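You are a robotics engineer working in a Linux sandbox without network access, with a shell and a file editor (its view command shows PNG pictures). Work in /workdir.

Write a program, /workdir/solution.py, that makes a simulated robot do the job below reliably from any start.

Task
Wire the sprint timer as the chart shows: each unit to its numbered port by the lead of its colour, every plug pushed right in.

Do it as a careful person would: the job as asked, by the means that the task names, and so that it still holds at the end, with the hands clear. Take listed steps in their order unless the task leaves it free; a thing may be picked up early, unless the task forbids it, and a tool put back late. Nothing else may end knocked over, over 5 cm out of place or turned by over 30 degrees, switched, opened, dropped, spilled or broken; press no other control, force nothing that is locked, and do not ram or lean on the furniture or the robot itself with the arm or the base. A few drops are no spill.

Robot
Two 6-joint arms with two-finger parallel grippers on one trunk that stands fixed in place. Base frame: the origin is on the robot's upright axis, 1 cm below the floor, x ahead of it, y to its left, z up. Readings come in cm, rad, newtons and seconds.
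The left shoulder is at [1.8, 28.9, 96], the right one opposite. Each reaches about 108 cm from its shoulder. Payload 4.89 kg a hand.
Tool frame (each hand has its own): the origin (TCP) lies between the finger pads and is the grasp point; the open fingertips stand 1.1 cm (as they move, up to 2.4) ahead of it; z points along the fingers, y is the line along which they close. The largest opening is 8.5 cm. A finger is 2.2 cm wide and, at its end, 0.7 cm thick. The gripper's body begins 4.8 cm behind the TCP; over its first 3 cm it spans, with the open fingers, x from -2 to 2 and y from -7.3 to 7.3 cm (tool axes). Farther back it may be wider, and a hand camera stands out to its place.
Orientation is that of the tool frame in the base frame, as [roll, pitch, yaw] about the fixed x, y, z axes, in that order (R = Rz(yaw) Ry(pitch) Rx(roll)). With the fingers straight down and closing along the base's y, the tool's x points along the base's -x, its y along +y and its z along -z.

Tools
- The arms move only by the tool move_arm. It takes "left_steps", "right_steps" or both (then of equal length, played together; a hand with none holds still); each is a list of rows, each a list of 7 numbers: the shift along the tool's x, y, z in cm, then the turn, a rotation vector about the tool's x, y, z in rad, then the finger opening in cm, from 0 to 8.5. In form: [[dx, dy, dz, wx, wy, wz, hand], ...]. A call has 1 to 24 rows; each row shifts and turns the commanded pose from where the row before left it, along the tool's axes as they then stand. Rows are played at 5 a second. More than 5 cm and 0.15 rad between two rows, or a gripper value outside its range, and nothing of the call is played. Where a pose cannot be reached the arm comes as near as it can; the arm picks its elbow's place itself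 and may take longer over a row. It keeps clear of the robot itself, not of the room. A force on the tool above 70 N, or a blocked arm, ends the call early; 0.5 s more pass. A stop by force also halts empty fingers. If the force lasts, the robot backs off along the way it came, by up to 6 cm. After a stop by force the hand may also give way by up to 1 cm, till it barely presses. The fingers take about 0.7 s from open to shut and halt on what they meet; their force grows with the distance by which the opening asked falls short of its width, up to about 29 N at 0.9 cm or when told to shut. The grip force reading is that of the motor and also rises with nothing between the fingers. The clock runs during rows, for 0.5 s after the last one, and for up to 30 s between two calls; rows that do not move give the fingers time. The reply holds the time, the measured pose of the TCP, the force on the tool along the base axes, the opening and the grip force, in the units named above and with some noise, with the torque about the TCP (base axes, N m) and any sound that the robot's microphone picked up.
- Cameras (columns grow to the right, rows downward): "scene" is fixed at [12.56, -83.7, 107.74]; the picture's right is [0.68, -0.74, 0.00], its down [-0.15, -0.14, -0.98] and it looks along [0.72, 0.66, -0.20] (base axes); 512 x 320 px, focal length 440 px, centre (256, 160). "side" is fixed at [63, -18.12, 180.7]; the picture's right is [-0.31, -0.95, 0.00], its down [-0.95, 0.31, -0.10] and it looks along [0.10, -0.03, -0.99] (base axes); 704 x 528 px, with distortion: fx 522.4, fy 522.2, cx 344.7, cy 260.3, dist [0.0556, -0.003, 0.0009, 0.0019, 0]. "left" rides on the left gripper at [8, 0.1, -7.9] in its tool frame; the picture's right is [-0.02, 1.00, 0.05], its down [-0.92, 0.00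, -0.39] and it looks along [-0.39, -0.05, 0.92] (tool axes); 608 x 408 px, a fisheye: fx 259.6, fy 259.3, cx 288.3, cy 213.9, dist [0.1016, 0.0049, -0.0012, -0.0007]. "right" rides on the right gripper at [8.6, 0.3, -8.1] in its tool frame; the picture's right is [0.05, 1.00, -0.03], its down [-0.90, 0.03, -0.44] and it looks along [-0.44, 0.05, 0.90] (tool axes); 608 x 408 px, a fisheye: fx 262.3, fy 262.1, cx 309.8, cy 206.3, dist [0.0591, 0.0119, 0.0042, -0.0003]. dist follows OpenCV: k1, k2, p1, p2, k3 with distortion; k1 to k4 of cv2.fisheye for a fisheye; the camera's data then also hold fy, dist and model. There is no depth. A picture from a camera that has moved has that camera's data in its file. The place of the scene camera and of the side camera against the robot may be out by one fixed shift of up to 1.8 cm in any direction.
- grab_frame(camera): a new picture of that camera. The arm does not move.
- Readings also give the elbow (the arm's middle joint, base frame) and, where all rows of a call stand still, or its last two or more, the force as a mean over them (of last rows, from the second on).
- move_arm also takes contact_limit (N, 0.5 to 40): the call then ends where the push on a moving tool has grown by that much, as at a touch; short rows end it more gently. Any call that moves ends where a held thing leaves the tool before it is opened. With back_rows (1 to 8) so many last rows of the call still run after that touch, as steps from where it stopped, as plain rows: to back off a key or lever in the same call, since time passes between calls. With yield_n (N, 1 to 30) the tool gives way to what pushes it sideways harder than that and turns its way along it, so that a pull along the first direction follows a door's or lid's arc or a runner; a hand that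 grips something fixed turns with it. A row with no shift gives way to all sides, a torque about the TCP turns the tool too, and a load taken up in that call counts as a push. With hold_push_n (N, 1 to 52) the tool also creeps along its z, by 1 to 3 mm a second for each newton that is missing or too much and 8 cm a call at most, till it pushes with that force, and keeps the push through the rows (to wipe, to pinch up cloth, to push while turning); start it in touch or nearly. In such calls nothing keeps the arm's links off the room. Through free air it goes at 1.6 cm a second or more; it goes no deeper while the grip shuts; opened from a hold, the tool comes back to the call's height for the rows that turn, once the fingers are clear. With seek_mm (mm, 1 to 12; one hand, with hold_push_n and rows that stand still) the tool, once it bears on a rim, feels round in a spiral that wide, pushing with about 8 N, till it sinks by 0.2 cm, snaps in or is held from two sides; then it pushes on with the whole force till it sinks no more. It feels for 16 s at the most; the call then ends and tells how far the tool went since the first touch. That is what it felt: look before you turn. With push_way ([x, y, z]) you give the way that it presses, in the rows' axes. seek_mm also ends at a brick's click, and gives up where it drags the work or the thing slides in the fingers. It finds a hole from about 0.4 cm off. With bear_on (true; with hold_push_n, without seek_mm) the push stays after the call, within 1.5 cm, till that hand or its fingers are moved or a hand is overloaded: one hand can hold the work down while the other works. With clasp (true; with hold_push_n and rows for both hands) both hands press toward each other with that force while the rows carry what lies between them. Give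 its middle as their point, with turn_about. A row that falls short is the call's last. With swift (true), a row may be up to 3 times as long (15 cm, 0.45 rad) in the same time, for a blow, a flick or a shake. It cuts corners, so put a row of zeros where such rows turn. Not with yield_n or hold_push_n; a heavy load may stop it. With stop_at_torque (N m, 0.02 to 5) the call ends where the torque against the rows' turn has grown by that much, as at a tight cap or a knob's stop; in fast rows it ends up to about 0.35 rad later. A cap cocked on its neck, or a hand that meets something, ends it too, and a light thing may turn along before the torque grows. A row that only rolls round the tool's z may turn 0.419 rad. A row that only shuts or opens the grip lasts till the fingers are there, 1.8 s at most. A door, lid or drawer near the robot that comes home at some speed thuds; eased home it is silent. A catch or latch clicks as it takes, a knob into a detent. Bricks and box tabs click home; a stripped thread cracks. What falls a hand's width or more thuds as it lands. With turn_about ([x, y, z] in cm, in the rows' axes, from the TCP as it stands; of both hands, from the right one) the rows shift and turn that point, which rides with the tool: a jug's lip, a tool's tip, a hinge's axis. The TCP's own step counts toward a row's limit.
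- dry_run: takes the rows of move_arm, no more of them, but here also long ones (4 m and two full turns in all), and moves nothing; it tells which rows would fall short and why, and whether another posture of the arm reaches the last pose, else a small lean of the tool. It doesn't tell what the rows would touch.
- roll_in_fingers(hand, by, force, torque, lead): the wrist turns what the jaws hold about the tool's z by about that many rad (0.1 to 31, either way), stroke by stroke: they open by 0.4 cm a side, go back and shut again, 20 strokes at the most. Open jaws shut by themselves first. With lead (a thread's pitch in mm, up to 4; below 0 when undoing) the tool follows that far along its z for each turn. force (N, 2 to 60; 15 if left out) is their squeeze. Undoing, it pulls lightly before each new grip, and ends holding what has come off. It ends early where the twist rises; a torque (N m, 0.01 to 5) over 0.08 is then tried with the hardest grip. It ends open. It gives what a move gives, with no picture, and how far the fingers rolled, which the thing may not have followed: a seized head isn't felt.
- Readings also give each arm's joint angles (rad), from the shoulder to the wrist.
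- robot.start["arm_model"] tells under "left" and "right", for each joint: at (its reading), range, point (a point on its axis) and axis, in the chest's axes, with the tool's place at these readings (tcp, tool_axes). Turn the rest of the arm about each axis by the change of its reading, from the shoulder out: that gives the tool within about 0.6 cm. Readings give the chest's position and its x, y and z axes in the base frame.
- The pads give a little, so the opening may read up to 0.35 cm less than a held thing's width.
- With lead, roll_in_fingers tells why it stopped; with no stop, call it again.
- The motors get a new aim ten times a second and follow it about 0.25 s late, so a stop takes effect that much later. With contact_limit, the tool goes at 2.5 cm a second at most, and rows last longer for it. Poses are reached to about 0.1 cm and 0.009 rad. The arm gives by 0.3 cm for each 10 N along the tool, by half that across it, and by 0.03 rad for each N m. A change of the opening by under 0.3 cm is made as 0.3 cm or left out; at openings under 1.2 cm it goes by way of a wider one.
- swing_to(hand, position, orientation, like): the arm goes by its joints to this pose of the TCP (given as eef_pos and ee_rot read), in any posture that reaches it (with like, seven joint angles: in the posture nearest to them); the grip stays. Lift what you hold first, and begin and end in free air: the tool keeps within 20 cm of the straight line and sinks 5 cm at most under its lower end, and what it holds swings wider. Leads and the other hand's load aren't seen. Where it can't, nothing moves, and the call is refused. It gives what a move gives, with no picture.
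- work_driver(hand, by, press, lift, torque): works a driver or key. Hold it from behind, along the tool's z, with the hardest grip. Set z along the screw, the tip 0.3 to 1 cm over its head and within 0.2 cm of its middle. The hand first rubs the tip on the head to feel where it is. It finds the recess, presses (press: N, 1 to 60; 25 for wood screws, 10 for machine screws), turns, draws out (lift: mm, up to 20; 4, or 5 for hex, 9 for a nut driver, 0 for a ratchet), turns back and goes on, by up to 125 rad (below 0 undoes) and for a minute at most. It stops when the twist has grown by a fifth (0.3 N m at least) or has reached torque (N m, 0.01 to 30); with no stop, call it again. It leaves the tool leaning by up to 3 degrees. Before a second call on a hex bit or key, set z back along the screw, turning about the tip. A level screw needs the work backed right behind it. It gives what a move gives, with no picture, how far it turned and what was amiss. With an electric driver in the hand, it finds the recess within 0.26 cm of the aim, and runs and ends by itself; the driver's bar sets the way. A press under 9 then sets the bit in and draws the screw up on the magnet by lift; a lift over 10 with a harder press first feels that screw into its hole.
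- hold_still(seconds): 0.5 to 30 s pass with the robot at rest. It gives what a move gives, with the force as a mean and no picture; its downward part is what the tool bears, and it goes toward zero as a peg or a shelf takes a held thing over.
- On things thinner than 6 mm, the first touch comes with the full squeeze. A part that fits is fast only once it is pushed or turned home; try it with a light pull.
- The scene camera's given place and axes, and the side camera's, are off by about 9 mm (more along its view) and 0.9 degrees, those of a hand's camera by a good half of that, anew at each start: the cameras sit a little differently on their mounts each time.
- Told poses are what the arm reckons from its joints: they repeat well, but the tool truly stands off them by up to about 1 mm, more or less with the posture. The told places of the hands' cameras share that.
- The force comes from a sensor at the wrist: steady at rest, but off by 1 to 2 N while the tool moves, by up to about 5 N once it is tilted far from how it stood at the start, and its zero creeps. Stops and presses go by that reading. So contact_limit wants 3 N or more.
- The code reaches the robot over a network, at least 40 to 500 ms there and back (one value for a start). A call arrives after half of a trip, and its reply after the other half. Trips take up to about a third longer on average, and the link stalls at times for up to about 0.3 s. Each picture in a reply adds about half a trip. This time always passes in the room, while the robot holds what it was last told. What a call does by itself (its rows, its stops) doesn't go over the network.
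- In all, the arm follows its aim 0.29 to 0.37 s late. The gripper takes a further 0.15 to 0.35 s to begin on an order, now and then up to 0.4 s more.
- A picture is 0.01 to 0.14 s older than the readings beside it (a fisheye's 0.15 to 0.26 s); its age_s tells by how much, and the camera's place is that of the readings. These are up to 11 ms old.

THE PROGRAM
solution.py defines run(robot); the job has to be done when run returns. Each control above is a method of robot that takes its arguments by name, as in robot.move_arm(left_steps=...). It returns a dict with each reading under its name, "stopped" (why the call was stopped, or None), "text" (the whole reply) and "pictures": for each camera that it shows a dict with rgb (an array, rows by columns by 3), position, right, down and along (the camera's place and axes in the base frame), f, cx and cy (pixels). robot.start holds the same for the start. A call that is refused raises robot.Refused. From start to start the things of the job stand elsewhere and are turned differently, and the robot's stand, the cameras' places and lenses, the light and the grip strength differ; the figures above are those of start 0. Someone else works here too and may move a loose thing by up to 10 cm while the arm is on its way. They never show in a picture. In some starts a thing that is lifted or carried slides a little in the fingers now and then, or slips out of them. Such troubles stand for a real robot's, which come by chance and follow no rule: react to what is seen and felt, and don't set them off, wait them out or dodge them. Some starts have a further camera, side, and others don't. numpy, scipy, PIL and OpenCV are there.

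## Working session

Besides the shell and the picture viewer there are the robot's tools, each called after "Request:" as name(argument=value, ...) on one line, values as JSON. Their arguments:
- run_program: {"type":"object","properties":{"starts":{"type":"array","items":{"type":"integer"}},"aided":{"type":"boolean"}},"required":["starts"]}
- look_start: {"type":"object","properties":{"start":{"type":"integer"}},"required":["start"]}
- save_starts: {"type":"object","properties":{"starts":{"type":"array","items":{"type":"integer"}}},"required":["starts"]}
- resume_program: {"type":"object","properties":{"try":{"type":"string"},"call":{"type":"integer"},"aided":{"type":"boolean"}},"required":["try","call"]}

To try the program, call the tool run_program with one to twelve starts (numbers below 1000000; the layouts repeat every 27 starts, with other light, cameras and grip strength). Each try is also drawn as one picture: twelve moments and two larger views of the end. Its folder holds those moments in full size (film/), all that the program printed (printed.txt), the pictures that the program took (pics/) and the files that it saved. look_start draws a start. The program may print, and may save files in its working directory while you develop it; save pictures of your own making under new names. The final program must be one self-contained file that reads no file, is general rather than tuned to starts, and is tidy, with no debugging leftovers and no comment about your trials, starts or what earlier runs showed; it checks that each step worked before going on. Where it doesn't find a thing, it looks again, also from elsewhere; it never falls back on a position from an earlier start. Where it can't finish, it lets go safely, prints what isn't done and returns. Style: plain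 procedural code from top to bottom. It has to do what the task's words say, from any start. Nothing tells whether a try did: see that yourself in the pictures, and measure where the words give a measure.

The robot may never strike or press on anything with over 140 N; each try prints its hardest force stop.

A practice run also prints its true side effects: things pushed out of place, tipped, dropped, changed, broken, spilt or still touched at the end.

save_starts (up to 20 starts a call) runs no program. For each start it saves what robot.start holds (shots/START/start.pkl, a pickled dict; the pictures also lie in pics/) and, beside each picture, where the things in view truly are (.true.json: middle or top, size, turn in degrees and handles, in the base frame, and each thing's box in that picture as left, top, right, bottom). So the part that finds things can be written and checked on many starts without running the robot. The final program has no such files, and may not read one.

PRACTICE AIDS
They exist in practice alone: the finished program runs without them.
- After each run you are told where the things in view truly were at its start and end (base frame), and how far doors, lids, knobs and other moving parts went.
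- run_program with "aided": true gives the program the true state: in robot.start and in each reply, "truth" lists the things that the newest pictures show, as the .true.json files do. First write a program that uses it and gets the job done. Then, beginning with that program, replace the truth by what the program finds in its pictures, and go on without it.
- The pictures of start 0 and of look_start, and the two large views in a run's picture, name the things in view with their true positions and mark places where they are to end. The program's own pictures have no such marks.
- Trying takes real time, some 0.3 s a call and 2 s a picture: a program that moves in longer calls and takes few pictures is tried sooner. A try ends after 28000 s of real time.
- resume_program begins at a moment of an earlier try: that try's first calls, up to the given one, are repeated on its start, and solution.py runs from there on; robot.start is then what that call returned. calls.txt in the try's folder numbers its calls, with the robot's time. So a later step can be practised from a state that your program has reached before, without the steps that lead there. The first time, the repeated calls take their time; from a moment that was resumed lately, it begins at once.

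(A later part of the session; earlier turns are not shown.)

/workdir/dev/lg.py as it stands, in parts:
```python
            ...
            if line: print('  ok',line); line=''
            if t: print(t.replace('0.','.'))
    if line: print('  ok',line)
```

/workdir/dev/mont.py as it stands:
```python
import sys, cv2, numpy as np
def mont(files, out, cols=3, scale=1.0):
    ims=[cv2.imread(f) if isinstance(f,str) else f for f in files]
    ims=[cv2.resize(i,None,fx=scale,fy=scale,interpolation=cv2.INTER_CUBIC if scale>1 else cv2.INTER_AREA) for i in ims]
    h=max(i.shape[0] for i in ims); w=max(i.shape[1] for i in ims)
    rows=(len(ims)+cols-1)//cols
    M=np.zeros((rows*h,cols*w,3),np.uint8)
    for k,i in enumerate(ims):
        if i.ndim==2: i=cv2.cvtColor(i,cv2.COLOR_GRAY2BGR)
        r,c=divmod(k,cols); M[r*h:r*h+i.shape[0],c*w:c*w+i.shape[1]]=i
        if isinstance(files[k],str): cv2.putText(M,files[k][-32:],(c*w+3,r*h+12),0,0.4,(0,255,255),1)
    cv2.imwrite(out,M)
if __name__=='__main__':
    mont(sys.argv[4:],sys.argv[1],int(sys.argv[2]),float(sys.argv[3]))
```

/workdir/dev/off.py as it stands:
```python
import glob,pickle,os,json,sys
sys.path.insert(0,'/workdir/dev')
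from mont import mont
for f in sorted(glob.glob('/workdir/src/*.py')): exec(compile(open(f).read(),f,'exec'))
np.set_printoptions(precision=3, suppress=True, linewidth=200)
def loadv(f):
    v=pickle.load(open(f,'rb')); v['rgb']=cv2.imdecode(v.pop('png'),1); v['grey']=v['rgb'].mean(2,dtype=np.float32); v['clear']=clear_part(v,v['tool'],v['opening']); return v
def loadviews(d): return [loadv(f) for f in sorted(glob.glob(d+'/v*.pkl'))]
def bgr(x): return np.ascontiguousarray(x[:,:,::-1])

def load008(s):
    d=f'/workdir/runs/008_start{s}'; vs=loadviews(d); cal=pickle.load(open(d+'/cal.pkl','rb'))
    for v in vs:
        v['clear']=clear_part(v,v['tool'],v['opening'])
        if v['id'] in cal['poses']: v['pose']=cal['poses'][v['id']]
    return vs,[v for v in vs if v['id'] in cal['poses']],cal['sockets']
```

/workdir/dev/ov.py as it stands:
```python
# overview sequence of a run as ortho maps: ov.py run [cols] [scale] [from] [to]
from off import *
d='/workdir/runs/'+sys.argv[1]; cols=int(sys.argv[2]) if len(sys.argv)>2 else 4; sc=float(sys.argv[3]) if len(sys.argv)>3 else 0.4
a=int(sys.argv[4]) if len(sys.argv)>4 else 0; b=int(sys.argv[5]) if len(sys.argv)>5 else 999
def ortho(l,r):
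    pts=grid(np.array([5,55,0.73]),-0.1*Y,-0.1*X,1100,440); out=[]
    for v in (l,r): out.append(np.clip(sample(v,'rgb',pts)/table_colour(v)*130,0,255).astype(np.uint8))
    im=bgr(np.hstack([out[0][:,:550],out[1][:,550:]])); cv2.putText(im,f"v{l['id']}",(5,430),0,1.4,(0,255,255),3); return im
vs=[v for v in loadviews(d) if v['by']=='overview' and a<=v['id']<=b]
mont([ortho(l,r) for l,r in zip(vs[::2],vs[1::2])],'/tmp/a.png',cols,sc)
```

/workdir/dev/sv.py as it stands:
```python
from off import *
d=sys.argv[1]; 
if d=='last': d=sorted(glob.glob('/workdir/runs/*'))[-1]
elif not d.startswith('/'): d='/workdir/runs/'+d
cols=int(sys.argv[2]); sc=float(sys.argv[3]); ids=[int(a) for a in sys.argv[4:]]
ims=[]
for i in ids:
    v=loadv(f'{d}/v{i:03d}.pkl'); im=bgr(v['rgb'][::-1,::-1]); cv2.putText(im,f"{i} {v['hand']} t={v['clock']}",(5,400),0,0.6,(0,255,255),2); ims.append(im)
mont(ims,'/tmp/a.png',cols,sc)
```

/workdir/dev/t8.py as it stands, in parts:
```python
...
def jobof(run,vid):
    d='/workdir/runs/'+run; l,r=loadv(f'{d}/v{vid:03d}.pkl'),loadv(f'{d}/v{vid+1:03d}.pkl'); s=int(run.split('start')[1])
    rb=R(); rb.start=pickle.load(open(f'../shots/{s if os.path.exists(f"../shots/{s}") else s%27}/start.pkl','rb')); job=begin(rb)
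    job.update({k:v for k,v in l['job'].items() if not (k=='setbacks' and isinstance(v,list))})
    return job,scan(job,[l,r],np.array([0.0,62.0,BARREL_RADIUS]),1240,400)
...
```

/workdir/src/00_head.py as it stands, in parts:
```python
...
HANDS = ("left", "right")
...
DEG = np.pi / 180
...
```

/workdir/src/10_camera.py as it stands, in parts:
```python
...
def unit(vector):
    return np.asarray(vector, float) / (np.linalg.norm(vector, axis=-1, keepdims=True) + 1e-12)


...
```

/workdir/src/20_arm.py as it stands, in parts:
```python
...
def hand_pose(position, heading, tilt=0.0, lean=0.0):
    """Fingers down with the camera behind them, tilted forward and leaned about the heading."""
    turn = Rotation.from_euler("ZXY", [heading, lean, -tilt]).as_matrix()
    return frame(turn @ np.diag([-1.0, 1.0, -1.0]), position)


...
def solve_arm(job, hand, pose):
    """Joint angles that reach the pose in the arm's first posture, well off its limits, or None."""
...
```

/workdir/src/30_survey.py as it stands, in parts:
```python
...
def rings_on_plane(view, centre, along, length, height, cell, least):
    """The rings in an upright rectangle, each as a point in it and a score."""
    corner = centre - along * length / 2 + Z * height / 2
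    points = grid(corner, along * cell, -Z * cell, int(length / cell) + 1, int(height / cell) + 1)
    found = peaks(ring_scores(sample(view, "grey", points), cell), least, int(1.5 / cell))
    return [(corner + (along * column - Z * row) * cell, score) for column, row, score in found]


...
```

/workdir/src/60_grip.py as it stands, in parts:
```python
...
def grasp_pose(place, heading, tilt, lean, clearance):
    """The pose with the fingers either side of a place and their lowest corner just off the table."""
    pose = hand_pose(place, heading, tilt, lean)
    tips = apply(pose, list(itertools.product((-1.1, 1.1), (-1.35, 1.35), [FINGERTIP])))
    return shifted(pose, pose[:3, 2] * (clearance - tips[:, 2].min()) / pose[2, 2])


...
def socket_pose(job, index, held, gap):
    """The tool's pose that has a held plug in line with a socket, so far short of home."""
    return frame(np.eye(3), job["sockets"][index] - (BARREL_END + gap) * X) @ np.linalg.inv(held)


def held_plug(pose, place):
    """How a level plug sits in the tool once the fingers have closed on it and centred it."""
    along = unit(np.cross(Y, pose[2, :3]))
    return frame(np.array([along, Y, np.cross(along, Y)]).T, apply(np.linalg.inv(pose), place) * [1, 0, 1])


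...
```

Request:
run_program(starts=[0,1,2,4,20,22], aided=true)

```text
start 0: the program ran to its end; ended at 1193 s after 618 calls; force stops 0; side effects: none; picture: runs/010_start0/film.png
truly, at the start (base frame, cm): green lead middle [62.4, -45.0, 75.2]; green plug middle [62.4, -27.6, 75.6], turned -7.0 degrees; green plug middle [66.5, -28.1, 75.6], turned -7.0 degrees; red lead middle [81.6, 5.3, 75.4]; red plug middle [75.0, -11.2, 75.6], turned 161.0 degrees; red plug middle [78.3, -11.3, 75.6], turned 162.0 degrees; yellow lead middle [72.7, 6.7, 75.2]; yellow plug middle [65.1, -9.0, 75.6], turned 161.0 degrees; yellow plug middle [68.9, -10.3, 75.6], turned 161.0 degrees; white lead middle [78.4, -50.9, 75.2]; white plug middle [78.4, -34.5, 75.7], turned 10.0 degrees; white plug middle [82.3, -33.8, 75.6], turned 11.0 degrees; blue lead middle [84.2, 6.4, 75.3]; blue plug middle [85.5, -10.8, 75.6], turned -174.0 degrees; blue plug middle [89.3, -10.4, 75.6], turned -176.0 degrees; orange lead middle [73.2, -40.4, 75.2]
truly, at the end (base frame, cm): green lead middle [79.9, -1.7, 76.6]; green plug middle [97.5, 9.1, 78.9], turned -103.0 degrees; green plug middle [90.6, -21.1, 78.9], turned -103.0 degrees; red lead middle [81.6, -15.7, 77.1]; red plug middle [91.6, -16.8, 78.9], turned -103.0 degrees; red plug middle [95.3, -0.2, 78.9], turned -102.0 degrees; yellow lead middle [76.2, -15.8, 76.5]; yellow plug middle [93.1, -9.4, 78.9], turned -103.0 degrees; yellow plug middle [88.6, -29.6, 78.9], turned -103.0 degrees; white lead middle [68.6, -48.2, 75.7]; white plug middle [77.5, -34.6, 75.7], turned -64.0 degrees; white plug middle [85.0, -45.5, 78.9], turned -103.0 degrees; blue lead middle [78.2, -33.1, 77.3]; blue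 plug middle [82.9, -54.7, 78.9], turned 78.0 degrees; blue plug middle [87.5, -33.9, 78.9], turned -103.0 degrees; orange lead middle [76.1, -43.0, 77.3]
All plugs are home.

start 1: the program ran to its end; ended at 1674 s after 713 calls; force stops 0; side effects: none; picture: runs/010_start1/film.png
truly, at the start (base frame, cm): green lead middle [37.0, -51.5, 73.5]; green plug middle [42.6, -35.0, 74.1], turned -27.0 degrees; green plug middle [46.2, -36.8, 74.1], turned -27.0 degrees; red lead middle [63.4, 2.8, 73.8]; red plug middle [57.9, -13.5, 74.1], turned 166.0 degrees; red plug middle [61.8, -14.7, 74.1], turned 166.0 degrees; yellow lead middle [59.3, -10.8, 73.7]; yellow plug middle [47.0, -23.0, 74.1], turned 142.0 degrees; yellow plug middle [50.1, -25.7, 74.1], turned 142.0 degrees; white lead middle [55.0, -46.3, 73.7]; white plug middle [63.5, -31.1, 74.1], turned -36.0 degrees; white plug middle [66.9, -33.5, 74.1], turned -36.0 degrees; blue lead middle [76.0, 5.8, 73.7]; blue plug middle [70.2, -10.7, 74.1], turned 167.0 degrees; blue plug middle [74.1, -11.6, 74.1], turned 167.0 degrees; orange lead middle [52.1, -42.3, 74.0]
truly, at the end (base frame, cm): green lead middle [65.5, -0.1, 74.6]; green plug middle [81.8, 9.4, 77.4], turned -104.0 degrees; green plug middle [74.3, -20.5, 77.4], turned -104.0 degrees; red lead middle [64.7, -2.4, 74.8]; red plug middle [79.5, 0.2, 77.4], turned -104.0 degrees; red plug middle [75.4, -16.3, 77.4], turned -104.0 degrees; yellow lead middle [68.7, -10.5, 76.4]; yellow plug middle [72.1, -29.0, 77.4], turned -104.0 degrees; yellow plug middle [77.1, -9.0, 77.4], turned -104.0 degrees; white lead middle [60.7, -30.5, 75.6]; white plug middle [70.0, -37.6, 77.4], turned -105.0 degrees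; white plug middle [68.2, -44.9, 77.4], turned -105.0 degrees; blue lead middle [59.2, -34.1, 75.2]; blue plug middle [71.0, -33.3, 77.4], turned -105.0 degrees; blue plug middle [66.0, -54.1, 77.4], turned -105.0 degrees; orange lead middle [64.8, -11.2, 75.2]
Not done: the orange lead at its unit

start 2: the program ran to its end; ended at 1226 s after 594 calls; force stops 0; side effects: none; picture: runs/010_start2/film.png
truly, at the start (base frame, cm): green lead middle [53.0, -31.4, 74.1]; green plug middle [51.0, -14.0, 74.5], turned 0.0 degrees; green plug middle [55.0, -14.0, 74.5], turned 0.0 degrees; red lead middle [60.5, 19.6, 74.3]; red plug middle [60.9, 2.5, 74.5], turned -172.0 degrees; red plug middle [64.9, 3.1, 74.5], turned -173.0 degrees; yellow lead middle [57.9, 33.0, 74.3]; yellow plug middle [54.0, 16.0, 74.5], turned 175.0 degrees; yellow plug middle [57.6, 15.7, 74.5], turned 175.0 degrees; white lead middle [70.5, -22.9, 74.1]; white plug middle [69.7, -5.5, 74.5], turned -4.0 degrees; white plug middle [73.7, -5.8, 74.5], turned -4.0 degrees; blue lead middle [63.6, 26.9, 74.2]; blue plug middle [70.5, 11.6, 74.5], turned -150.0 degrees; blue plug middle [74.4, 12.5, 74.5], turned -148.0 degrees; orange lead middle [61.0, -25.4, 74.1]
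truly, at the end (base frame, cm): green lead middle [69.5, 12.3, 76.3]; green plug middle [78.4, 33.7, 77.8], turned -90.0 degrees; green plug middle [78.1, 2.8, 77.8], turned -90.0 degrees; red lead middle [65.7, 9.0, 75.1]; red plug middle [78.1, 7.2, 77.8], turned -91.0 degrees; red plug middle [78.2, 24.2, 77.8], turned -91.0 degrees; yellow lead middle [70.6, 4.2, 76.1]; yellow plug middle [78.0, -6.0, 77.8], turned 90.0 degrees; yellow plug middle [78.2, 14.7, 77.8], turned -90.0 degrees; white lead middle [66.4, -25.9, 75.1]; white plug middle [77.8, -14.8, 77.8], turned -90.0 degrees; white plug middle [77.7, -22.3, 77.8], turned -91.0 degrees; blue lead middle [70.0, -12.8, 76.5]; blue plug middle [77.7, -31.8, 77.8], turned -91.0 degrees; blue plug middle [77.9, -10.4, 77.8], turned -91.0 degrees; orange lead middle [62.9, -21.6, 75.0]
All plugs are home.

start 4: the program ran to its end; ended at 1413 s after 716 calls; force stops 0; side effects: st green lead a on the floor; st green lead b on the floor; picture: runs/010_start4/film.png
truly, at the start (base frame, cm): green lead middle [51.1, -9.7, 72.0]; green plug middle [50.9, 7.3, 75.0], turned -14.0 degrees; green plug middle [54.9, 6.3, 75.0], turned -12.0 degrees; red lead middle [52.8, 46.0, 74.8]; red plug middle [55.6, 28.6, 75.0], turned -166.0 degrees; red plug middle [59.8, 30.1, 75.0], turned -162.0 degrees; yellow lead middle [51.4, 46.9, 74.9]; yellow plug middle [47.5, 30.0, 75.0], turned 173.0 degrees; yellow plug middle [51.5, 29.4, 75.0], turned 174.0 degrees; white lead middle [77.6, -6.5, 74.6]; white plug middle [71.0, 9.6, 75.0], turned 16.0 degrees; white plug middle [74.9, 10.7, 75.0], turned 16.0 degrees; blue lead middle [57.6, 44.4, 74.7]; blue plug middle [66.6, 29.0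, 75.0], turned -146.0 degrees; blue plug middle [69.5, 32.2, 75.0], turned -142.0 degrees; orange lead middle [63.7, -17.6, 74.6]
truly, at the end (base frame, cm): green lead middle [44.2, 4.5, 0.6]; green plug middle [49.7, -12.2, 1.0], turned 162.0 degrees; green plug middle [25.8, -6.0, 3.6], turned 112.0 degrees; red lead middle [67.8, 29.5, 77.5]; red plug middle [73.6, 30.7, 78.3], turned -77.0 degrees; red plug middle [70.0, 47.3, 78.3], turned -77.0 degrees; yellow lead middle [67.8, 23.1, 76.6]; yellow plug middle [76.6, 17.8, 78.3], turned -78.0 degrees; yellow plug middle [72.1, 38.0, 78.3], turned -77.0 degrees; white lead middle [65.9, -4.2, 75.2]; white plug middle [78.5, 9.2, 78.3], turned -77.0 degrees; white plug middle [74.4, 5.7, 75.1], turned -45.0 degrees; blue lead middle [69.6, 7.2, 76.8]; blue plug middle [82.2, -7.4, 78.3], turned -78.0 degrees; blue plug middle [77.4, 13.5, 78.3], turned -77.0 degrees; orange lead middle [66.5, -1.2, 75.6]
Not done: the green lead at its unit; the green lead at its port

start 20: the program ran to its end; ended at 1225 s after 553 calls; force stops 0; side effects: none; picture: runs/010_start20/film.png
truly, at the start (base frame, cm): green lead middle [45.4, -42.4, 73.4]; green plug middle [51.9, -26.2, 73.9], turned -29.0 degrees; green plug middle [55.4, -28.1, 73.9], turned -29.0 degrees; red lead middle [66.4, -2.1, 73.5]; red plug middle [62.6, -19.1, 73.9], turned 174.0 degrees; red plug middle [66.7, -19.5, 73.9], turned 174.0 degrees; yellow lead middle [59.4, 6.1, 73.5]; yellow plug middle [55.9, -10.9, 73.9], turned 175.0 degrees; yellow plug middle [59.9, -11.3, 73.9], turned 175.0 degrees; white lead middle [68.8, -55.6, 73.5]; white plug middle [67.2, -39.8, 73.9], turned 21.0 degrees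; white plug middle [71.0, -38.3, 73.9], turned 21.0 degrees; blue lead middle [71.7, -11.8, 73.5]; blue plug middle [68.8, -28.9, 73.9], turned 177.0 degrees; blue plug middle [72.8, -29.2, 73.9], turned 177.0 degrees; orange lead middle [57.4, -52.0, 73.5]
truly, at the end (base frame, cm): green lead middle [68.8, -5.0, 75.4]; green plug middle [87.3, 6.0, 77.2], turned 77.0 degrees; green plug middle [79.6, -23.9, 77.2], turned -105.0 degrees; red lead middle [66.8, -7.1, 74.6]; red plug middle [80.6, -19.6, 77.2], turned -104.0 degrees; red plug middle [84.8, -3.2, 77.2], turned -104.0 degrees; yellow lead middle [67.8, -13.4, 74.6]; yellow plug middle [77.3, -32.4, 77.2], turned -105.0 degrees; yellow plug middle [82.5, -12.3, 77.2], turned -105.0 degrees; white lead middle [63.8, -49.6, 74.3]; white plug middle [75.1, -40.9, 77.2], turned -104.0 degrees; white plug middle [73.2, -48.2, 77.2], turned -105.0 degrees; blue lead middle [58.0, -42.9, 74.9]; blue plug middle [70.8, -57.4, 77.2], turned -104.0 degrees; blue plug middle [76.1, -36.6, 77.2], turned -104.0 degrees; orange lead middle [60.4, -44.0, 74.8]
All plugs are home.

start 22: the program ran to its end; ended at 1770 s after 894 calls; force stops 0; side effects: none; picture: runs/010_start22/film.png
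truly, at the start (base frame, cm): green lead middle [57.0, -32.4, 74.0]; green plug middle [56.1, -15.8, 74.3], turned -17.0 degrees; green plug middle [59.6, -14.6, 74.3], turned 0.0 degrees; red lead middle [70.3, 18.3, 73.8]; red plug middle [67.5, 1.1, 74.3], turned 178.0 degrees; red plug middle [71.5, 0.9, 74.3], turned 178.0 degrees; yellow lead middle [64.8, 27.4, 73.8]; yellow plug middle [59.5, 10.9, 74.3], turned 169.0 degrees; yellow plug middle [63.4, 10.1, 74.3], turned 169.0 degrees; white lead middle [74.7, -32.9, 73.8]; white plug middle [76.3, -15.5, 74.3], turned -12.0 degrees; white plug middle [80.3, -16.4, 74.3], turned -12.0 degrees; blue lead middle [83.1, 24.6, 73.8]; blue plug middle [78.4, 7.8, 74.3], turned 171.0 degrees; blue plug middle [82.3, 7.2, 74.3], turned 171.0 degrees; orange lead middle [61.9, -31.3, 73.8]
truly, at the end (base frame, cm): green lead middle [73.6, 10.8, 75.5]; green plug middle [90.1, 27.9, 77.6], turned -100.0 degrees; green plug middle [84.8, -2.6, 77.6], turned -99.0 degrees; red lead middle [71.0, 14.0, 74.9]; red plug middle [85.5, 1.8, 77.6], turned -100.0 degrees; red plug middle [88.3, 18.5, 77.6], turned -100.0 degrees; yellow lead middle [73.7, 7.7, 75.0]; yellow plug middle [83.2, -11.2, 77.6], turned -100.0 degrees; yellow plug middle [86.8, 9.1, 77.6], turned -100.0 degrees; white lead middle [76.1, -33.8, 78.3]; white plug middle [81.8, -19.9, 77.5], turned -100.0 degrees; white plug middle [77.4, -29.5, 74.3], turned 105.0 degrees; blue lead middle [75.4, -16.6, 76.7]; blue plug middle [82.4, -15.6, 77.5], turned -100.0 degrees; blue plug middle [78.8, -36.6, 77.6], turned -101.0 degrees; orange lead middle [65.8, -24.1, 74.8]
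Not done: the white lead at its unit
```

```bash
cd /workdir/dev && python lg.py 010_start0 010_start1 010_start2 | cut -c1-420
```

```text
== 010_start0
v24 white(-9,-10,114)s1.02>3 r FIRM c1 o-1.1 (0,12,0) d-4 w1.39 FIT .02,.38,-22,s.66 NO:enter NO:enter NO:enter g.11s.4 w.00 g.11s.4 w.00 g.11s.4
v32 white none CORD white(-8,-15,73)s.00>None r shift c17 o.0 (0,0,0) d-0 CORD white(-8,-15,70)s.00>None r shift c12 o.0 (0,0,0) d-0 w.33
v35 white(-3,-8,84)s1.01>2 r shift c17 o-.3 (0,0,-30) d-0 w1.29 LAY (-16,-3,133)
  ok v38:white(-17,-3,129)>2 v43:orange(-11,0,78)>6 
v48 orange(-5,4,84)s.98>0 r shift c13 o2.9 (0,0,-15) d-0 w.63 LAY (-11,12,108)
  ok v51:orange(-11,9,108)>0 v56:red(-15,14,-96)>10 v61:red(-18,17,-87)>8 v66:blue(-4,18,-69)>4 
v71 blue none CORD blue(-5,14,-56)s.00>None r shift c13 o.0 (0,0,15) d-4 CORD blue(-5,14,-54)s.00>None r shift c13 o.0 (0,12,8) d-4 w.26
v74 blue(-20,17,132)s.68>1 r shift c22 o.1 (0,0,0) d-4 w.26 LAY (-13,22,86)
  ok v77:blue(-14,13,-96)>1 v82:yellow(-28,13,-81)>9 
v87 yellow(-14,4,-78)s.98>5 r shift c40 o-3.0 (0,0,0) d-4 NO:take w.00
v90 yellow none CORD yellow(-15,10,-80)s.00>None r shift c12 o.0 (0,0,0) d-4 CORD yellow(-15,9,-81)s.00>None r shift c12 o.0 (0,0,0) d-4 w.33
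  ok v93:yellow(-25,9,-87)>5 
v98 green(-26,-7,96)s1.06>11 l FIRM c2 o-1.1 (0,12,-15) d-0 w1.35 FIT -.02,-.08,-1,s.70 g-1.04s.9 w1.39 SNAP-17 g.00s.8
v105 green(-19,2,15)s1.03>7 r FIRM c0 o-.3 (0,12,0) d-4 w1.35 FIT .00,-.02,0,s.90 SNAP-15 g-.03s.8 g.03s.7 g.03s.8 g.13s.4 g.00s.8 g.00s.8 g.00s.8 g.00s.8 g.00s.8 g.00s.9 g.00s.9 g.00s.8
END [] {'red': 0, 'orange': 1, 'yellow': 2, 'green': 0, 'blue': 2, 'white': 2} 119.3 cpu 75
== 010_start1
v18 white(-9,-7,69)s.98>3 r FIRM c0 o-.3 (0,12,0) d-0 w1.39 FIT -.04,-.15,3,s.59 NO:enter NO:enter SNAP-17
v23 white(-5,-8,69)s.95>2 r shift c15 o.1 (0,-15,-22) d-0 w1.39 LAY (-11,4,98)
  ok v26:white(-11,3,87)>2 v31:green(-28,-16,78)>11 v36:green(-21,-12,-66)>7 v41:blue(-7,16,-90)>4 
v46 blue(-3,13,-48)s1.00>1 r FIRM c2 o-1.1 (0,12,15) d-0 w1.37 FIT .00,-.03,-0,s.65 g-1.09s.8 w1.39 SNAP-23 g.00s.8
v53 yellow(-21,-4,-108)s.94>9 r shift c13 o4.3 (0,0,0) d5 w.65 LAY (-22,-16,-99)
  ok v56:yellow(-21,-11,-102)>9 v61:yellow(-23,-3,-93)>5 v66:red(-18,10,-90)>10 v71:red(-13,10,-84)>8 v76:orange(-16,-2,90)>6 
v81 orange(-12,-2,48)s1.04>0 l shift c10 o-.3 (0,0,0) d-0 w1.39 LAY (-12,6,68)
v84 orange(-12,7,69)s1.00>0 l shift c10 o-.3 (0,0,0) d-0 w1.37 LAY (-16,12,98)
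v87 orange(-17,13,96)s1.00>0 l shift c10 o-.3 (0,0,0) d-0 w1.37 LAY (-22,17,119)
v90 orange(-22,15,99)s1.00>0 l shift c10 o-.3 (0,0,0) d-0 w1.39 LAY (-24,35,97)
v93 orange(-24,30,102)s1.00>0 l shift c12 o2.9 (0,0,0) d5 w.65 LAY (-24,41,96)
v96 orange(-22,32,105)s1.00>0 l shift c11 o.1 (0,0,0) d-0 w1.39 LAY (-24,41,103)
v99 orange(-22,35,108)s1.00>0 l shift c12 o2.9 (0,0,0) d-0 w.65 LAY (-25,45,105)
v102 orange(-22,36,108)s.99>0 l shift c10 o-.3 (0,0,0) d-0 w1.39 LAY (-22,44,101)
v105 orange(-20,37,108)s.99>0 l shift c12 o2.9 (0,0,0) d-0 w.60 LAY (-20,48,95)
v108 orange(-18,39,99)s.99>0 l shift c10 o-.3 (0,0,0) d-0 w1.39 LAY (-17,47,89)
v111 orange(-16,40,96)s.99>0 l shift c12 o2.9 (0,0,0) d-0 w.65 LAY (-13,50,83)
v114 orange(-13,41,87)s.99>0 l shift c10 o-.3 (0,0,0) d-0 w1.37 LAY (-11,48,79)
v117 orange(-12,42,84)s.98>0 l shift c12 o2.9 (0,0,0) d-0 w.65 LAY (-10,51,83)
v120 orange(-11,42,78)s.98>0 l shift c10 o-.3 (0,0,0) d-0 w1.37 LAY (-11,48,83)
v123 orange(-11,42,84)s.98>0 l shift c14 o-3.0 (0,0,0) d-0 w.72 LAY (-11,45,83) g.03s.8 g.00s.8 g.00s.9 g.00s.8 g.00s.9 g.00s.9 g.00s.9 g.00s.9 g.00s.9 g.00s.9 g.00s.8
END ['the orange lead at its unit'] {'red': 0, 'orange': 15, 'yellow': 1, 'green': 0, 'blue': 0, 'white': 1} 1671.4 cpu 291
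== 010_start2
v18 white(-9,-3,87)s1.02>3 r FIRM c0 o-.3 (0,12,0) d-0 w1.40 FIT -.12,-.07,2,s.61 NO:enter NO:enter SNAP-16
v23 white(-5,-3,87)s1.03>2 r FIRM c4 o-.3 (-8,12,-15) d-0 NO:take w1.36 FIT -.18,-.00,4,s.58 NO:enter NO:enter SNAP-17
  ok v28:red(-14,7,-81)>10 
v33 red(-18,7,-81)s.96>8 l FIRM c0 o-.3 (0,12,0) d-0 w1.40 FIT -.02,-.00,-1,s.89 NO:enter NO:enter NO:enter NO:enter NO:enter NO:enter NO:enter FIT -.02,-.00,1,s.88 SNAP-15
  ok v40:green(-27,-12,90)>11 v45:green(-20,-5,-69)>7 
v50 orange(-13,-5,84)s.93>0 r shift c14 o-3.0 (0,0,0) d-4 w.68 LAY (-12,1,82)
  ok v53:orange(-12,4,81)>0 v58:orange(-15,-3,69)>6 v63:blue(-5,17,-57)>4 
v68 blue(-8,8,-18)s.83>1 r shift c36 o-.3 (0,0,0) d-4 w1.36 LAY (-15,1,-89)
v71 blue(-14,1,-87)s.92>1 r FIRM c0 o-.3 (0,12,0) d-4 w1.36 NO:draw_out(lost) FIT .02,.27,-1,s.77 SNAP-26
v76 yellow(-19,2,165)s.94>9 l shift c12 o2.9 (0,0,0) d-0 w.64 LAY (-26,16,131)
v79 yellow none CORD yellow(-25,9,-62)s.00>None l shift c48 o.0 (0,0,0) d-0 CORD yellow(-25,9,-54)s.00>None l shift c41 o.0 (0,0,0) d-0 NO:take w.00 NO:set_down
v82 yellow(-23,12,60)s.86>9 l shift c30 o2.9 (0,0,0) d5 NO:take w.64 LAY (-13,19,45)
  ok v85:yellow(-17,16,15)>9 
v90 yellow(-21,11,138)s.93>5 l FIRM c2 o-1.1 (0,12,0) d-4 w1.36 FIT -.02,.02,-0,s.66 g-.29s.9 w1.40 SNAP-19 g.00s.8 g.00s.8 g.00s.7 g.00s.9 g.00s.9 g.00s.8 g.00s.8 g.00s.8 g.00s.9 g.00s.9 g.00s.9 g.00s.9 g.05s.9
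END [] {'red': 0, 'orange': 1, 'yellow': 3, 'green': 0, 'blue': 1, 'white': 0} 1222.2 cpu 60
```

```bash
cd /workdir/dev && sed -i "s/print(t.replace('0.','.'))/print(re.sub(r' d-0|s0.00>None|g-?0.0.s0.[789] ?','',t))/" lg.py && python lg.py 010_start4 010_start20 010_start22 | cut -c1-330; python - <<'EOF'
from t8 import *
job,table=jobof('010_start1',81)
print(np.linalg.inv(job['to_bench']['left'])[:3,3])
for h in HANDS:
  for tilt in (0,12,20,28):
    p=np.array([-12,-2,.73]); g=grasp_pose(p-0.3*X,48*DEG,tilt*DEG,0,0.2); held=held_plug(g,p)
    print(h,tilt,solve_arm(job,h,g),solve_arm(job,h,socket_pose(job,0,held,-1.5)))
print(job['robot'].start['arm_model']['right']['range'])
EOF
```

```text
== 010_start4
  ok v18:orange(-14,-17,75)>0 v23:orange(-18,-16,72)>6 v28:white(-8,-10,93)>3 
v33 white(-3,-9,90)s0.87>2 l shift c-4 o2.9 (0,0,-22)
v36 white none CORD white(-3,-15,85) l shift c16 o0.0 (0,0,-22) d-4 CORD white(-3,-15,89) l shift c16 o0.0 (0,0,-22) d-4 w0.32
v39 white(-15,-14,123)s0.84>2 l FIRM c0 o-0.3 (0,12,0) w1.41 FIT -0.02,-0.18,-6,s0.68 NO:enter g0.11s0.4 w0.00 g0.11s0.4 w0.00 g0.11s0.4
  ok v47:blue(-5,14,-66)>4 v52:blue(-7,10,-51)>1 
v57 yellow(-24,11,123)s0.98>9 l shift c12 o2.9 (0,0,0) d5 w0.64 LAY (-25,23,106)
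  ok v60:yellow(-24,9,120)>9 v65:yellow(-24,19,126)>5 
v70 red(-27,-5,159)s1.03>10 l FIRM c0 o-0.3 (0,12,0) d-4 w1.36 thud FIT 0.02,-0.00,-0,s0.89 SNAP-14
  ok v75:red(-27,7,-162)>8 
v84 green none CORD None
v90 green none CORD None
v96 green none CORD None
v102 green none CORD None
v108 green none CORD None
v114 green none CORD None
v120 green none CORD None
v126 green none CORD None
v132 green none CORD None
v138 green none CORD None
v144 green none CORD None
v150 green none CORD None
v156 green none CORD None
v162 green none CORD None
v168 green none CORD None g0.11s0.4 
END ['the green lead at its unit', 'the green lead at its port'] {'red': 0, 'orange': 0, 'yellow': 1, 'green': 15, 'blue': 0, 'white': 2} 1408.7 cpu 148
== 010_start20
v18 white(-8,-13,126)s0.99>3 r FIRM c0 o-0.3 (0,12,-8) w1.40 FIT 0.06,0.02,-3,s0.56 NO:enter NO:enter NO:enter NO:enter SNAP-16
v23 white(-4,-10,114)s0.84>2 r shift c13 o2.9 (0,0,-15) w0.64 LAY (-17,-0,133)
v26 white(-15,-3,132)s1.00>2 r FIRM c0 o-0.3 (0,12,0) w1.40 FIT 0.08,-0.00,-6,s0.60 NO:enter g-0.40s0.7 w1.36 SNAP-15 
  ok v33:blue(-6,0,-78)>4 
v38 blue(-10,-1,-66)s0.91>1 r shift c13 o3.6 (0,0,0) d5 w0.60 LAY (-8,-13,-76) NO:lay_down
v41 blue(-12,-6,-72)s1.04>1 r shift c12 o2.9 (0,0,0) w0.60 LAY (-8,-28,-79)
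  ok v44:blue(-9,-25,-81)>1 v49:yellow(-23,14,-81)>9 v54:yellow(-27,14,-75)>5 v59:orange(-14,-9,93)>0 v64:orange(-18,-11,99)>6 v69:red(-13,6,-78)>10 
v74 red(-15,3,-63)s1.02>8 r shift c12 o2.9 (0,0,0) w0.60 LAY (-18,-5,-86)
  ok v77:red(-18,-2,-87)>8 
v82 green(-27,-4,75)s1.00>11 r shift c12 o2.9 (0,0,0) w0.60 LAY (-23,6,72)
  ok v85:green(-26,3,54)>11 
v90 green(-22,-6,-84)s1.03>7 r FIRM c0 o-0.3 (0,12,0) w1.40 FIT 0.00,-0.00,-0,s0.85 SNAP-18 
END [] {'red': 1, 'orange': 0, 'yellow': 0, 'green': 1, 'blue': 2, 'white': 1} 1221.2 cpu 50
== 010_start22
  ok v18:white(-7,-8,87)>3 
v23 white(-3,-8,90)s0.78>2 r shift c16 o0.1 (0,0,-30) NO:take w0.00
v26 white(-2,-8,81)s0.72>2 r shift c19 o2.9 (0,12,-30) w0.00
v29 white(-2,-8,78)s0.72>2 r shift c26 o2.9 (0,20,-30) w0.00
v36 white none CORD white(-5,-11,22) r shift c15 o0.0 (0,12,0) d-4 CORD white(-5,-11,7) r shift c10 o0.0 (0,0,0) d-4 w0.68 NO:pull_cord NO:pull_cord NO:pull_cord
v43 white none CORD white(-8,-12,39) r shift c16 o0.0 (0,0,0) d-4 CORD white(-8,-11,31) r shift c12 o0.0 (0,0,0) d-4 w0.25 NO:pull_cord NO:pull_cord
  ok v46:orange(-14,-7,78)>0 v51:orange(-18,-9,84)>6 v56:blue(-9,17,-90)>4 
v61 blue(-2,13,-57)s1.02>1 r shift c14 o-1.1 (0,28,15) w0.00
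v64 blue(-3,13,-57)s1.01>1 r shift c16 o-3.0 (0,12,15) w0.15
v67 blue(-2,13,-57)s1.01>1 r shift c20 o-1.1 (0,28,15) w1.32 LAY (-10,6,-103) NO:let_go(reach)
  ok v70:blue(-9,3,-87)>1 v75:yellow(-23,16,-90)>9 v80:yellow(-28,16,-87)>5 v85:red(-14,9,-81)>10 
v90 red(-17,10,-75)s0.99>8 l shift c12 o2.9 (0,0,0) d5 w0.60 LAY (-16,-1,-79)
  ok v93:red(-17,2,-78)>8 
v98 green(-26,-9,108)s0.91>11 l shift c12 o2.9 (0,0,0) d5 w0.60 LAY (-24,2,91)
  ok v101:green(-24,-1,87)>11 
v106 green(-17,-11,15)s0.97>7 r shift c24 o2.9 (0,0,0) d5 w1.45 LAY (-13,1,49)
v109 green(-13,-2,45)s1.00>7 r shift c14 o-3.0 (0,0,0) d-4 w0.72 LAY (-18,0,85)
  ok v112:green(-14,1,60)>7 
v121 white none CORD white(-16,-32,-59) r shift c-18 o0.0 (0,0,0) CORD white(-16,-33,-34) r shift c14 o0.0 (0,0,0) d-4 w0.20
v128 white none CORD white(-15,-25,69) r shift c-15 o0.0 (0,0,0) CORD white(-15,-25,70) r shift c12 o0.0 (0,0,0) w0.25
v131 white(-5,-9,-45)s0.60>2 r shift c13 o-3.0 (0,0,0) d-4
v136 white none CORD white(-21,2,55) r shift c-23 o0.0 (0,0,0) d-4 CORD white(-20,3,44) r shift c12 o0.0 (0,0,0) d-4 w0.33
v139 white none CORD white(-22,-17,26) r shift c-22 o0.0 (0,0,0) CORD white(-21,-17,26) r shift c11 o0.0 (0,0,0) w0.00
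v144 white none CORD white(-18,-15,19) r shift c-18 o0.0 (0,0,0) CORD white(-18,-16,19) r shift c12 o0.0 (0,0,0) w0.00
v149 white none CORD white(-22,-18,-86) r shift c-17 o0.0 (0,0,0) d-4 CORD white(-22,-18,44) r shift c17 o0.0 (0,0,0) w0.00
v154 white none CORD white(-24,-24,-48) r shift c-27 o0.0 (0,0,0) CORD white(-24,-24,-58) r shift c12 o0.0 (0,0,0) d-4 w0.25
v161 white(-5,-12,48)s0.56>2 r FIRM c2 o-1.1 (0,12,0) d-4
v168 white none CORD white(-11,-29,21) r shift c-12 o0.0 (0,0,0) CORD white(-12,-29,-7) r shift c11 o0.0 (0,0,0) w0.33 g-0.93s0.9 w1.40 w0.75 
END ['the white lead at its unit'] {'red': 1, 'orange': 0, 'yellow': 0, 'green': 3, 'blue': 3, 'white': 15} 1767.2 cpu 127
[ 73.174 -27.095  73.424]
left 0 [0.739 1.169 0.    0.723 1.892 1.571 1.332] None
left 12 [0.801 1.167 0.    0.746 1.951 1.777 1.391] None
left 20 [0.843 1.178 0.    0.75  1.977 1.916 1.427] None
left 28 [0.882 1.199 0.    0.745 1.995 2.057 1.463] None
right 0 [ 0.046  0.558  0.     1.957  2.516  1.571 -0.547] None
right 12 [-0.01   0.532  0.     2.111  2.816  1.453 -0.593] None
right 20 [-0.054  0.54   0.     2.205  3.027  1.363 -0.617] None
right 28 [-0.101  0.579  0.     2.283  3.25   1.266 -0.634] None
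[[-2.96706, 2.96706], [-1.65806, 1.95477], [0.0, 0.0], [0.03491, 2.86234], [-1.15192, 4.76475], [-2.96706, 2.96706], [-3.05433, 3.05433]]
```

```bash
cd /workdir/dev && python - <<'EOF'
from t8 import *
job,table=jobof('010_start1',81)
print(job['sockets'][:,1], job['robot'].start['arm_model']['right']['at'])
for y in (-28,-34,-37.5,-42):
    print(solve_arm(job,'right',hand_pose([-1,y,6],0,12*DEG)))
EOF
grep -n "look" ../runs/010_start1/log.txt | head -30; head -30 ../runs/010_start1/log.txt | cut -c1-150 | grep mv
```

```text
[655.815 -27.903 -18.399 -10.903  -6.514  -2.113   2.283   6.683  11.085  18.593  28.077  37.587] [-0.40684, -0.33318, 0.0, 1.99474, 1.6633, 1.57149, -0.40788]
[-0.438  0.523  0.     1.991  2.72   1.531 -0.19 ]
[-0.546  0.522  0.     1.991  2.713  1.509 -0.295]
[-0.607  0.526  0.     1.981  2.704  1.497 -0.355]
[-0.683  0.536  0.     1.96   2.686  1.483 -0.43 ]
3:   look 1 left find_bench 6.2
4:   look 2 right find_bench 7.6
7:   look 3 left survey 15.1
9:   look 4 left survey 18.8
11:   look 5 left survey 23.1
13:   look 6 left survey 28.6
15:   look 7 left survey 32.6
17:   look 8 left survey 35.5
20:   look 9 right survey 43.3
22:   look 10 right survey 47.0
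24:   look 11 right survey 51.3
26:   look 12 right survey 56.8
28:   look 13 right survey 60.9
30:   look 14 right survey 63.8
32:   look 15 right read_chart 67.6
35:   look 16 left read_chart 77.2
39:   look 17 left overview 84.6
40:   look 18 right overview 85.9
44:   look 19 right close_look 95.3
51:   look 20 right see_held 110.0
53:   look 21 right see_held 113.6
73:   look 22 left overview 147.9
74:   look 23 right overview 149.3
78:   look 24 right close_look 158.2
91:   look 25 left overview 187.7
92:   look 26 right overview 189.0
96:   look 27 right close_look 198.3
103:   look 28 right see_held 218.8
105:   look 29 right see_held 222.4
119:   look 30 left overview 246.5
   mv l ok travel  miss=0.06 t=2.7 p=[-3.02, 15.97, 20.04] a=[0.2, 40.0, -0.0] F=[-2.0, -0.2, -2.0] w=8.52 g=0.1  
   mv r ok travel  miss=0.06 t=5.1 p=[-3.0, -15.98, 19.98] a=[-0.3, 39.9, 0.1] F=[-0.4, 0.4, -0.3] w=8.52 g=0.1  
   mv r ok travel  miss=0.10 t=11.8 p=[-20.07, -52.07, 30.02] a=[-0.1, -0.1, -0.0] F=[-0.1, -0.2, 0.1] w=8.52 g=0.0  
   mv l ok travel  miss=0.05 t=13.9 p=[-6.03, 27.98, 12.04] a=[0.0, 35.0, 0.2] F=[-1.7, 0.0, -1.3] w=8.52 g=0.0  
   mv l ok travel  miss=0.06 t=17.6 p=[-9.98, 17.96, 10.04] a=[0.1, 0.2, 0.2] F=[-0.1, 0.5, -0.1] w=8.52 g=0.1  
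   mv l ok travel  miss=0.04 t=21.9 p=[-12.03, 14.0, 11.98] a=[-55.2, 10.0, -0.0] F=[-0.0, 0.5, 0.6] w=8.52 g=0.0  
   mv l ok travel  miss=0.07 t=27.4 p=[-11.98, 8.03, 11.94] a=[55.1, 10.0, 0.1] F=[-1.1, 0.2, 0.2] w=8.52 g=0.0  
   mv l ok travel  miss=0.07 t=31.5 p=[-5.95, 6.0, 12.04] a=[-0.0, 35.1, -0.0] F=[-0.4, 0.1, -1.9] w=8.52 g=0.1  
   mv l ok travel  miss=0.06 t=34.4 p=[-11.97, 2.01, 15.04] a=[-0.2, 49.8, -0.1] F=[-1.5, -0.4, -2.3] w=8.52 g=0.1  
   mv l ok travel  miss=0.05 t=39.3 p=[-20.02, 52.01, 30.03] a=[0.2, -0.0, -0.1] F=[-0.2, -0.1, -0.3] w=8.52 g=0.0  
   mv r ok travel  miss=0.08 t=42.2 p=[-6.06, -27.98, 11.97] a=[-0.2, 34.8, 0.2] F=[-0.3, 0.8, -0.6] w=8.52 g=0.0  
   mv r ok travel  miss=0.04 t=45.9 p=[-10.03, -18.0, 9.99] a=[-0.1, -0.1, 0.0] F=[0.0, 0.0, 0.5] w=8.52 g=0.1  
   mv r ok travel  miss=0.06 t=50.2 p=[-12.04, -13.99, 12.0] a=[54.8, 10.1, -0.1] F=[0.3, -0.3, 0.0] w=8.52 g=0.0  
   mv r ok travel  miss=0.04 t=55.7 p=[-12.03, -8.01, 12.0] a=[-55.2, 9.9, 0.1] F=[-0.2, -0.0, -0.2] w=8.52 g=0.0  
   mv r ok travel  miss=0.07 t=59.8 p=[-6.05, -6.02, 12.04] a=[0.3, 35.1, -0.1] F=[-0.2, 0.3, -0.3] w=8.52 g=0.2  
   mv r ok travel  miss=0.06 t=62.7 p=[-12.0, -2.02, 15.06] a=[-0.2, 50.0, 0.2] F=[0.2, 0.9, -1.0] w=8.52 g=0.0  
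```

```bash
cd /workdir/dev && python - <<'EOF'
from off import *
for run in sorted(glob.glob('../runs/010*')):
    vs=[loadv(f) for f in sorted(glob.glob(run+'/v*.pkl'))[:26]]
    J=[v for v in vs if v['by']=='overview'][0]['job']; S=J['sockets'].copy(); S[0,1]=S[1,1]-9.5
    print(run, len([v for v in vs if v['by']=='survey']), len([v for v in vs if v['by']=='read_chart']))
    T=[]
    for v in vs:
        if v['by']!='survey': continue
        v['pose']=J['to_bench'][v['hand']]@v['told']@J['mount'][v['hand']]; row=[]
        for s in S:
            sight=s-v['pose'][:3,3]
            if unit(sight)[0]<0.55 or np.linalg.norm(sight)>42: row.append(np.nan); continue
            f=rings_on_plane(v,s,-Y,3.4,3.4,0.05,0.2); row.append(f[0][1] if f else 0)
        T.append(row)
    T=np.array(T); print('  n',(T>0.72).sum(0),' possible',(T>=0).sum(0), 'ends', np.round(T[:,0][T[:,0]>=0],2), np.round(T[:,11][T[:,11]>=0],2))
EOF
python sv.py 010_start1 3 0.9 9 10 12
```

```text
../runs/010_start0 12 2
  n [2 5 7 9 9 8 8 8 8 7 7 1]  possible [ 3  7  8 10 10  9  9  9  9  8  7  3] ends [0.96 0.96 0.  ] [0.94 0.33 0.  ]
../runs/010_start1 12 2
  n [2 4 7 8 7 8 8 8 7 7 4 1]  possible [3 5 8 9 8 8 8 9 9 7 5 3] ends [0.95 0.96 0.  ] [0.95 0.63 0.  ]
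../runs/010_start2 12 2
  n [2 5 7 7 6 8 9 8 7 7 5 2]  possible [3 6 8 9 9 9 9 9 9 8 6 3] ends [0.94 0.84 0.  ] [0.93 0.94 0.  ]
../runs/010_start20 12 2
  n [2 5 7 8 8 9 9 8 9 7 5 2]  possible [3 6 8 9 9 9 9 9 9 8 6 3] ends [0.94 0.94 0.  ] [0.95 0.95 0.  ]
../runs/010_start22 12 2
  n [2 5 7 8 8 9 9 8 8 7 5 2]  possible [3 6 8 9 9 9 9 9 9 8 6 3] ends [0.92 0.94 0.  ] [0.94 0.93 0.  ]
../runs/010_start4 12 2
  n [ 2  5  8  7  9  9 10  8  6  8  5  2]  possible [ 3  6  9  9 10  9 10  9  9  9  6  3] ends [0.94 0.94 0.  ] [0.95 0.95 0.  ]
```

View /tmp/a.png

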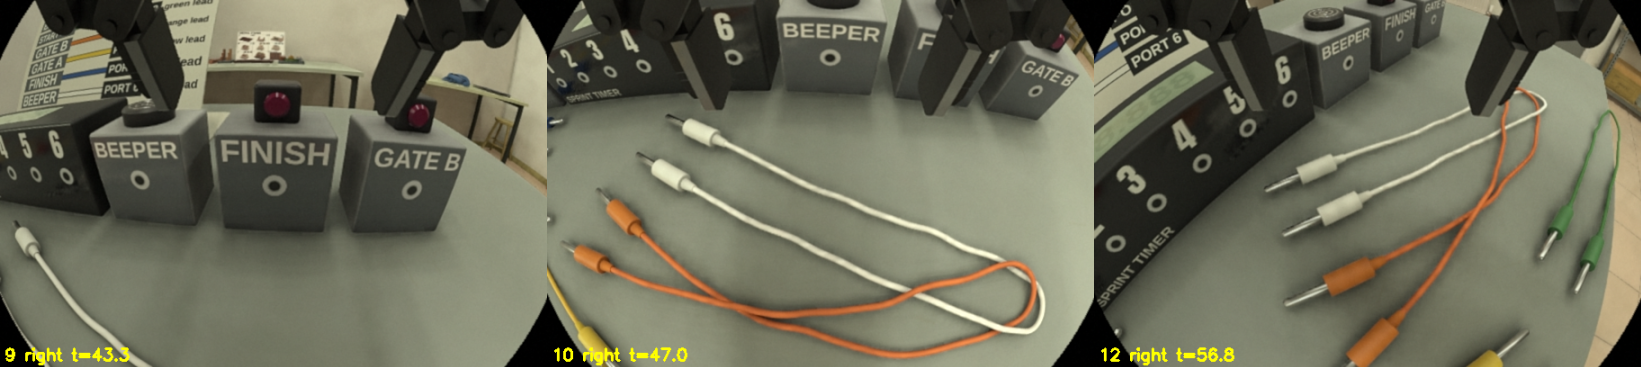

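```bash
cd /workdir/dev && python ov.py 010_start4 4 0.4 0 78 && cp /tmp/a.png /tmp/b.png && python sv.py 010_start22 3 0.9 23 29 31 35 42 163
```

```text
(no output)
```

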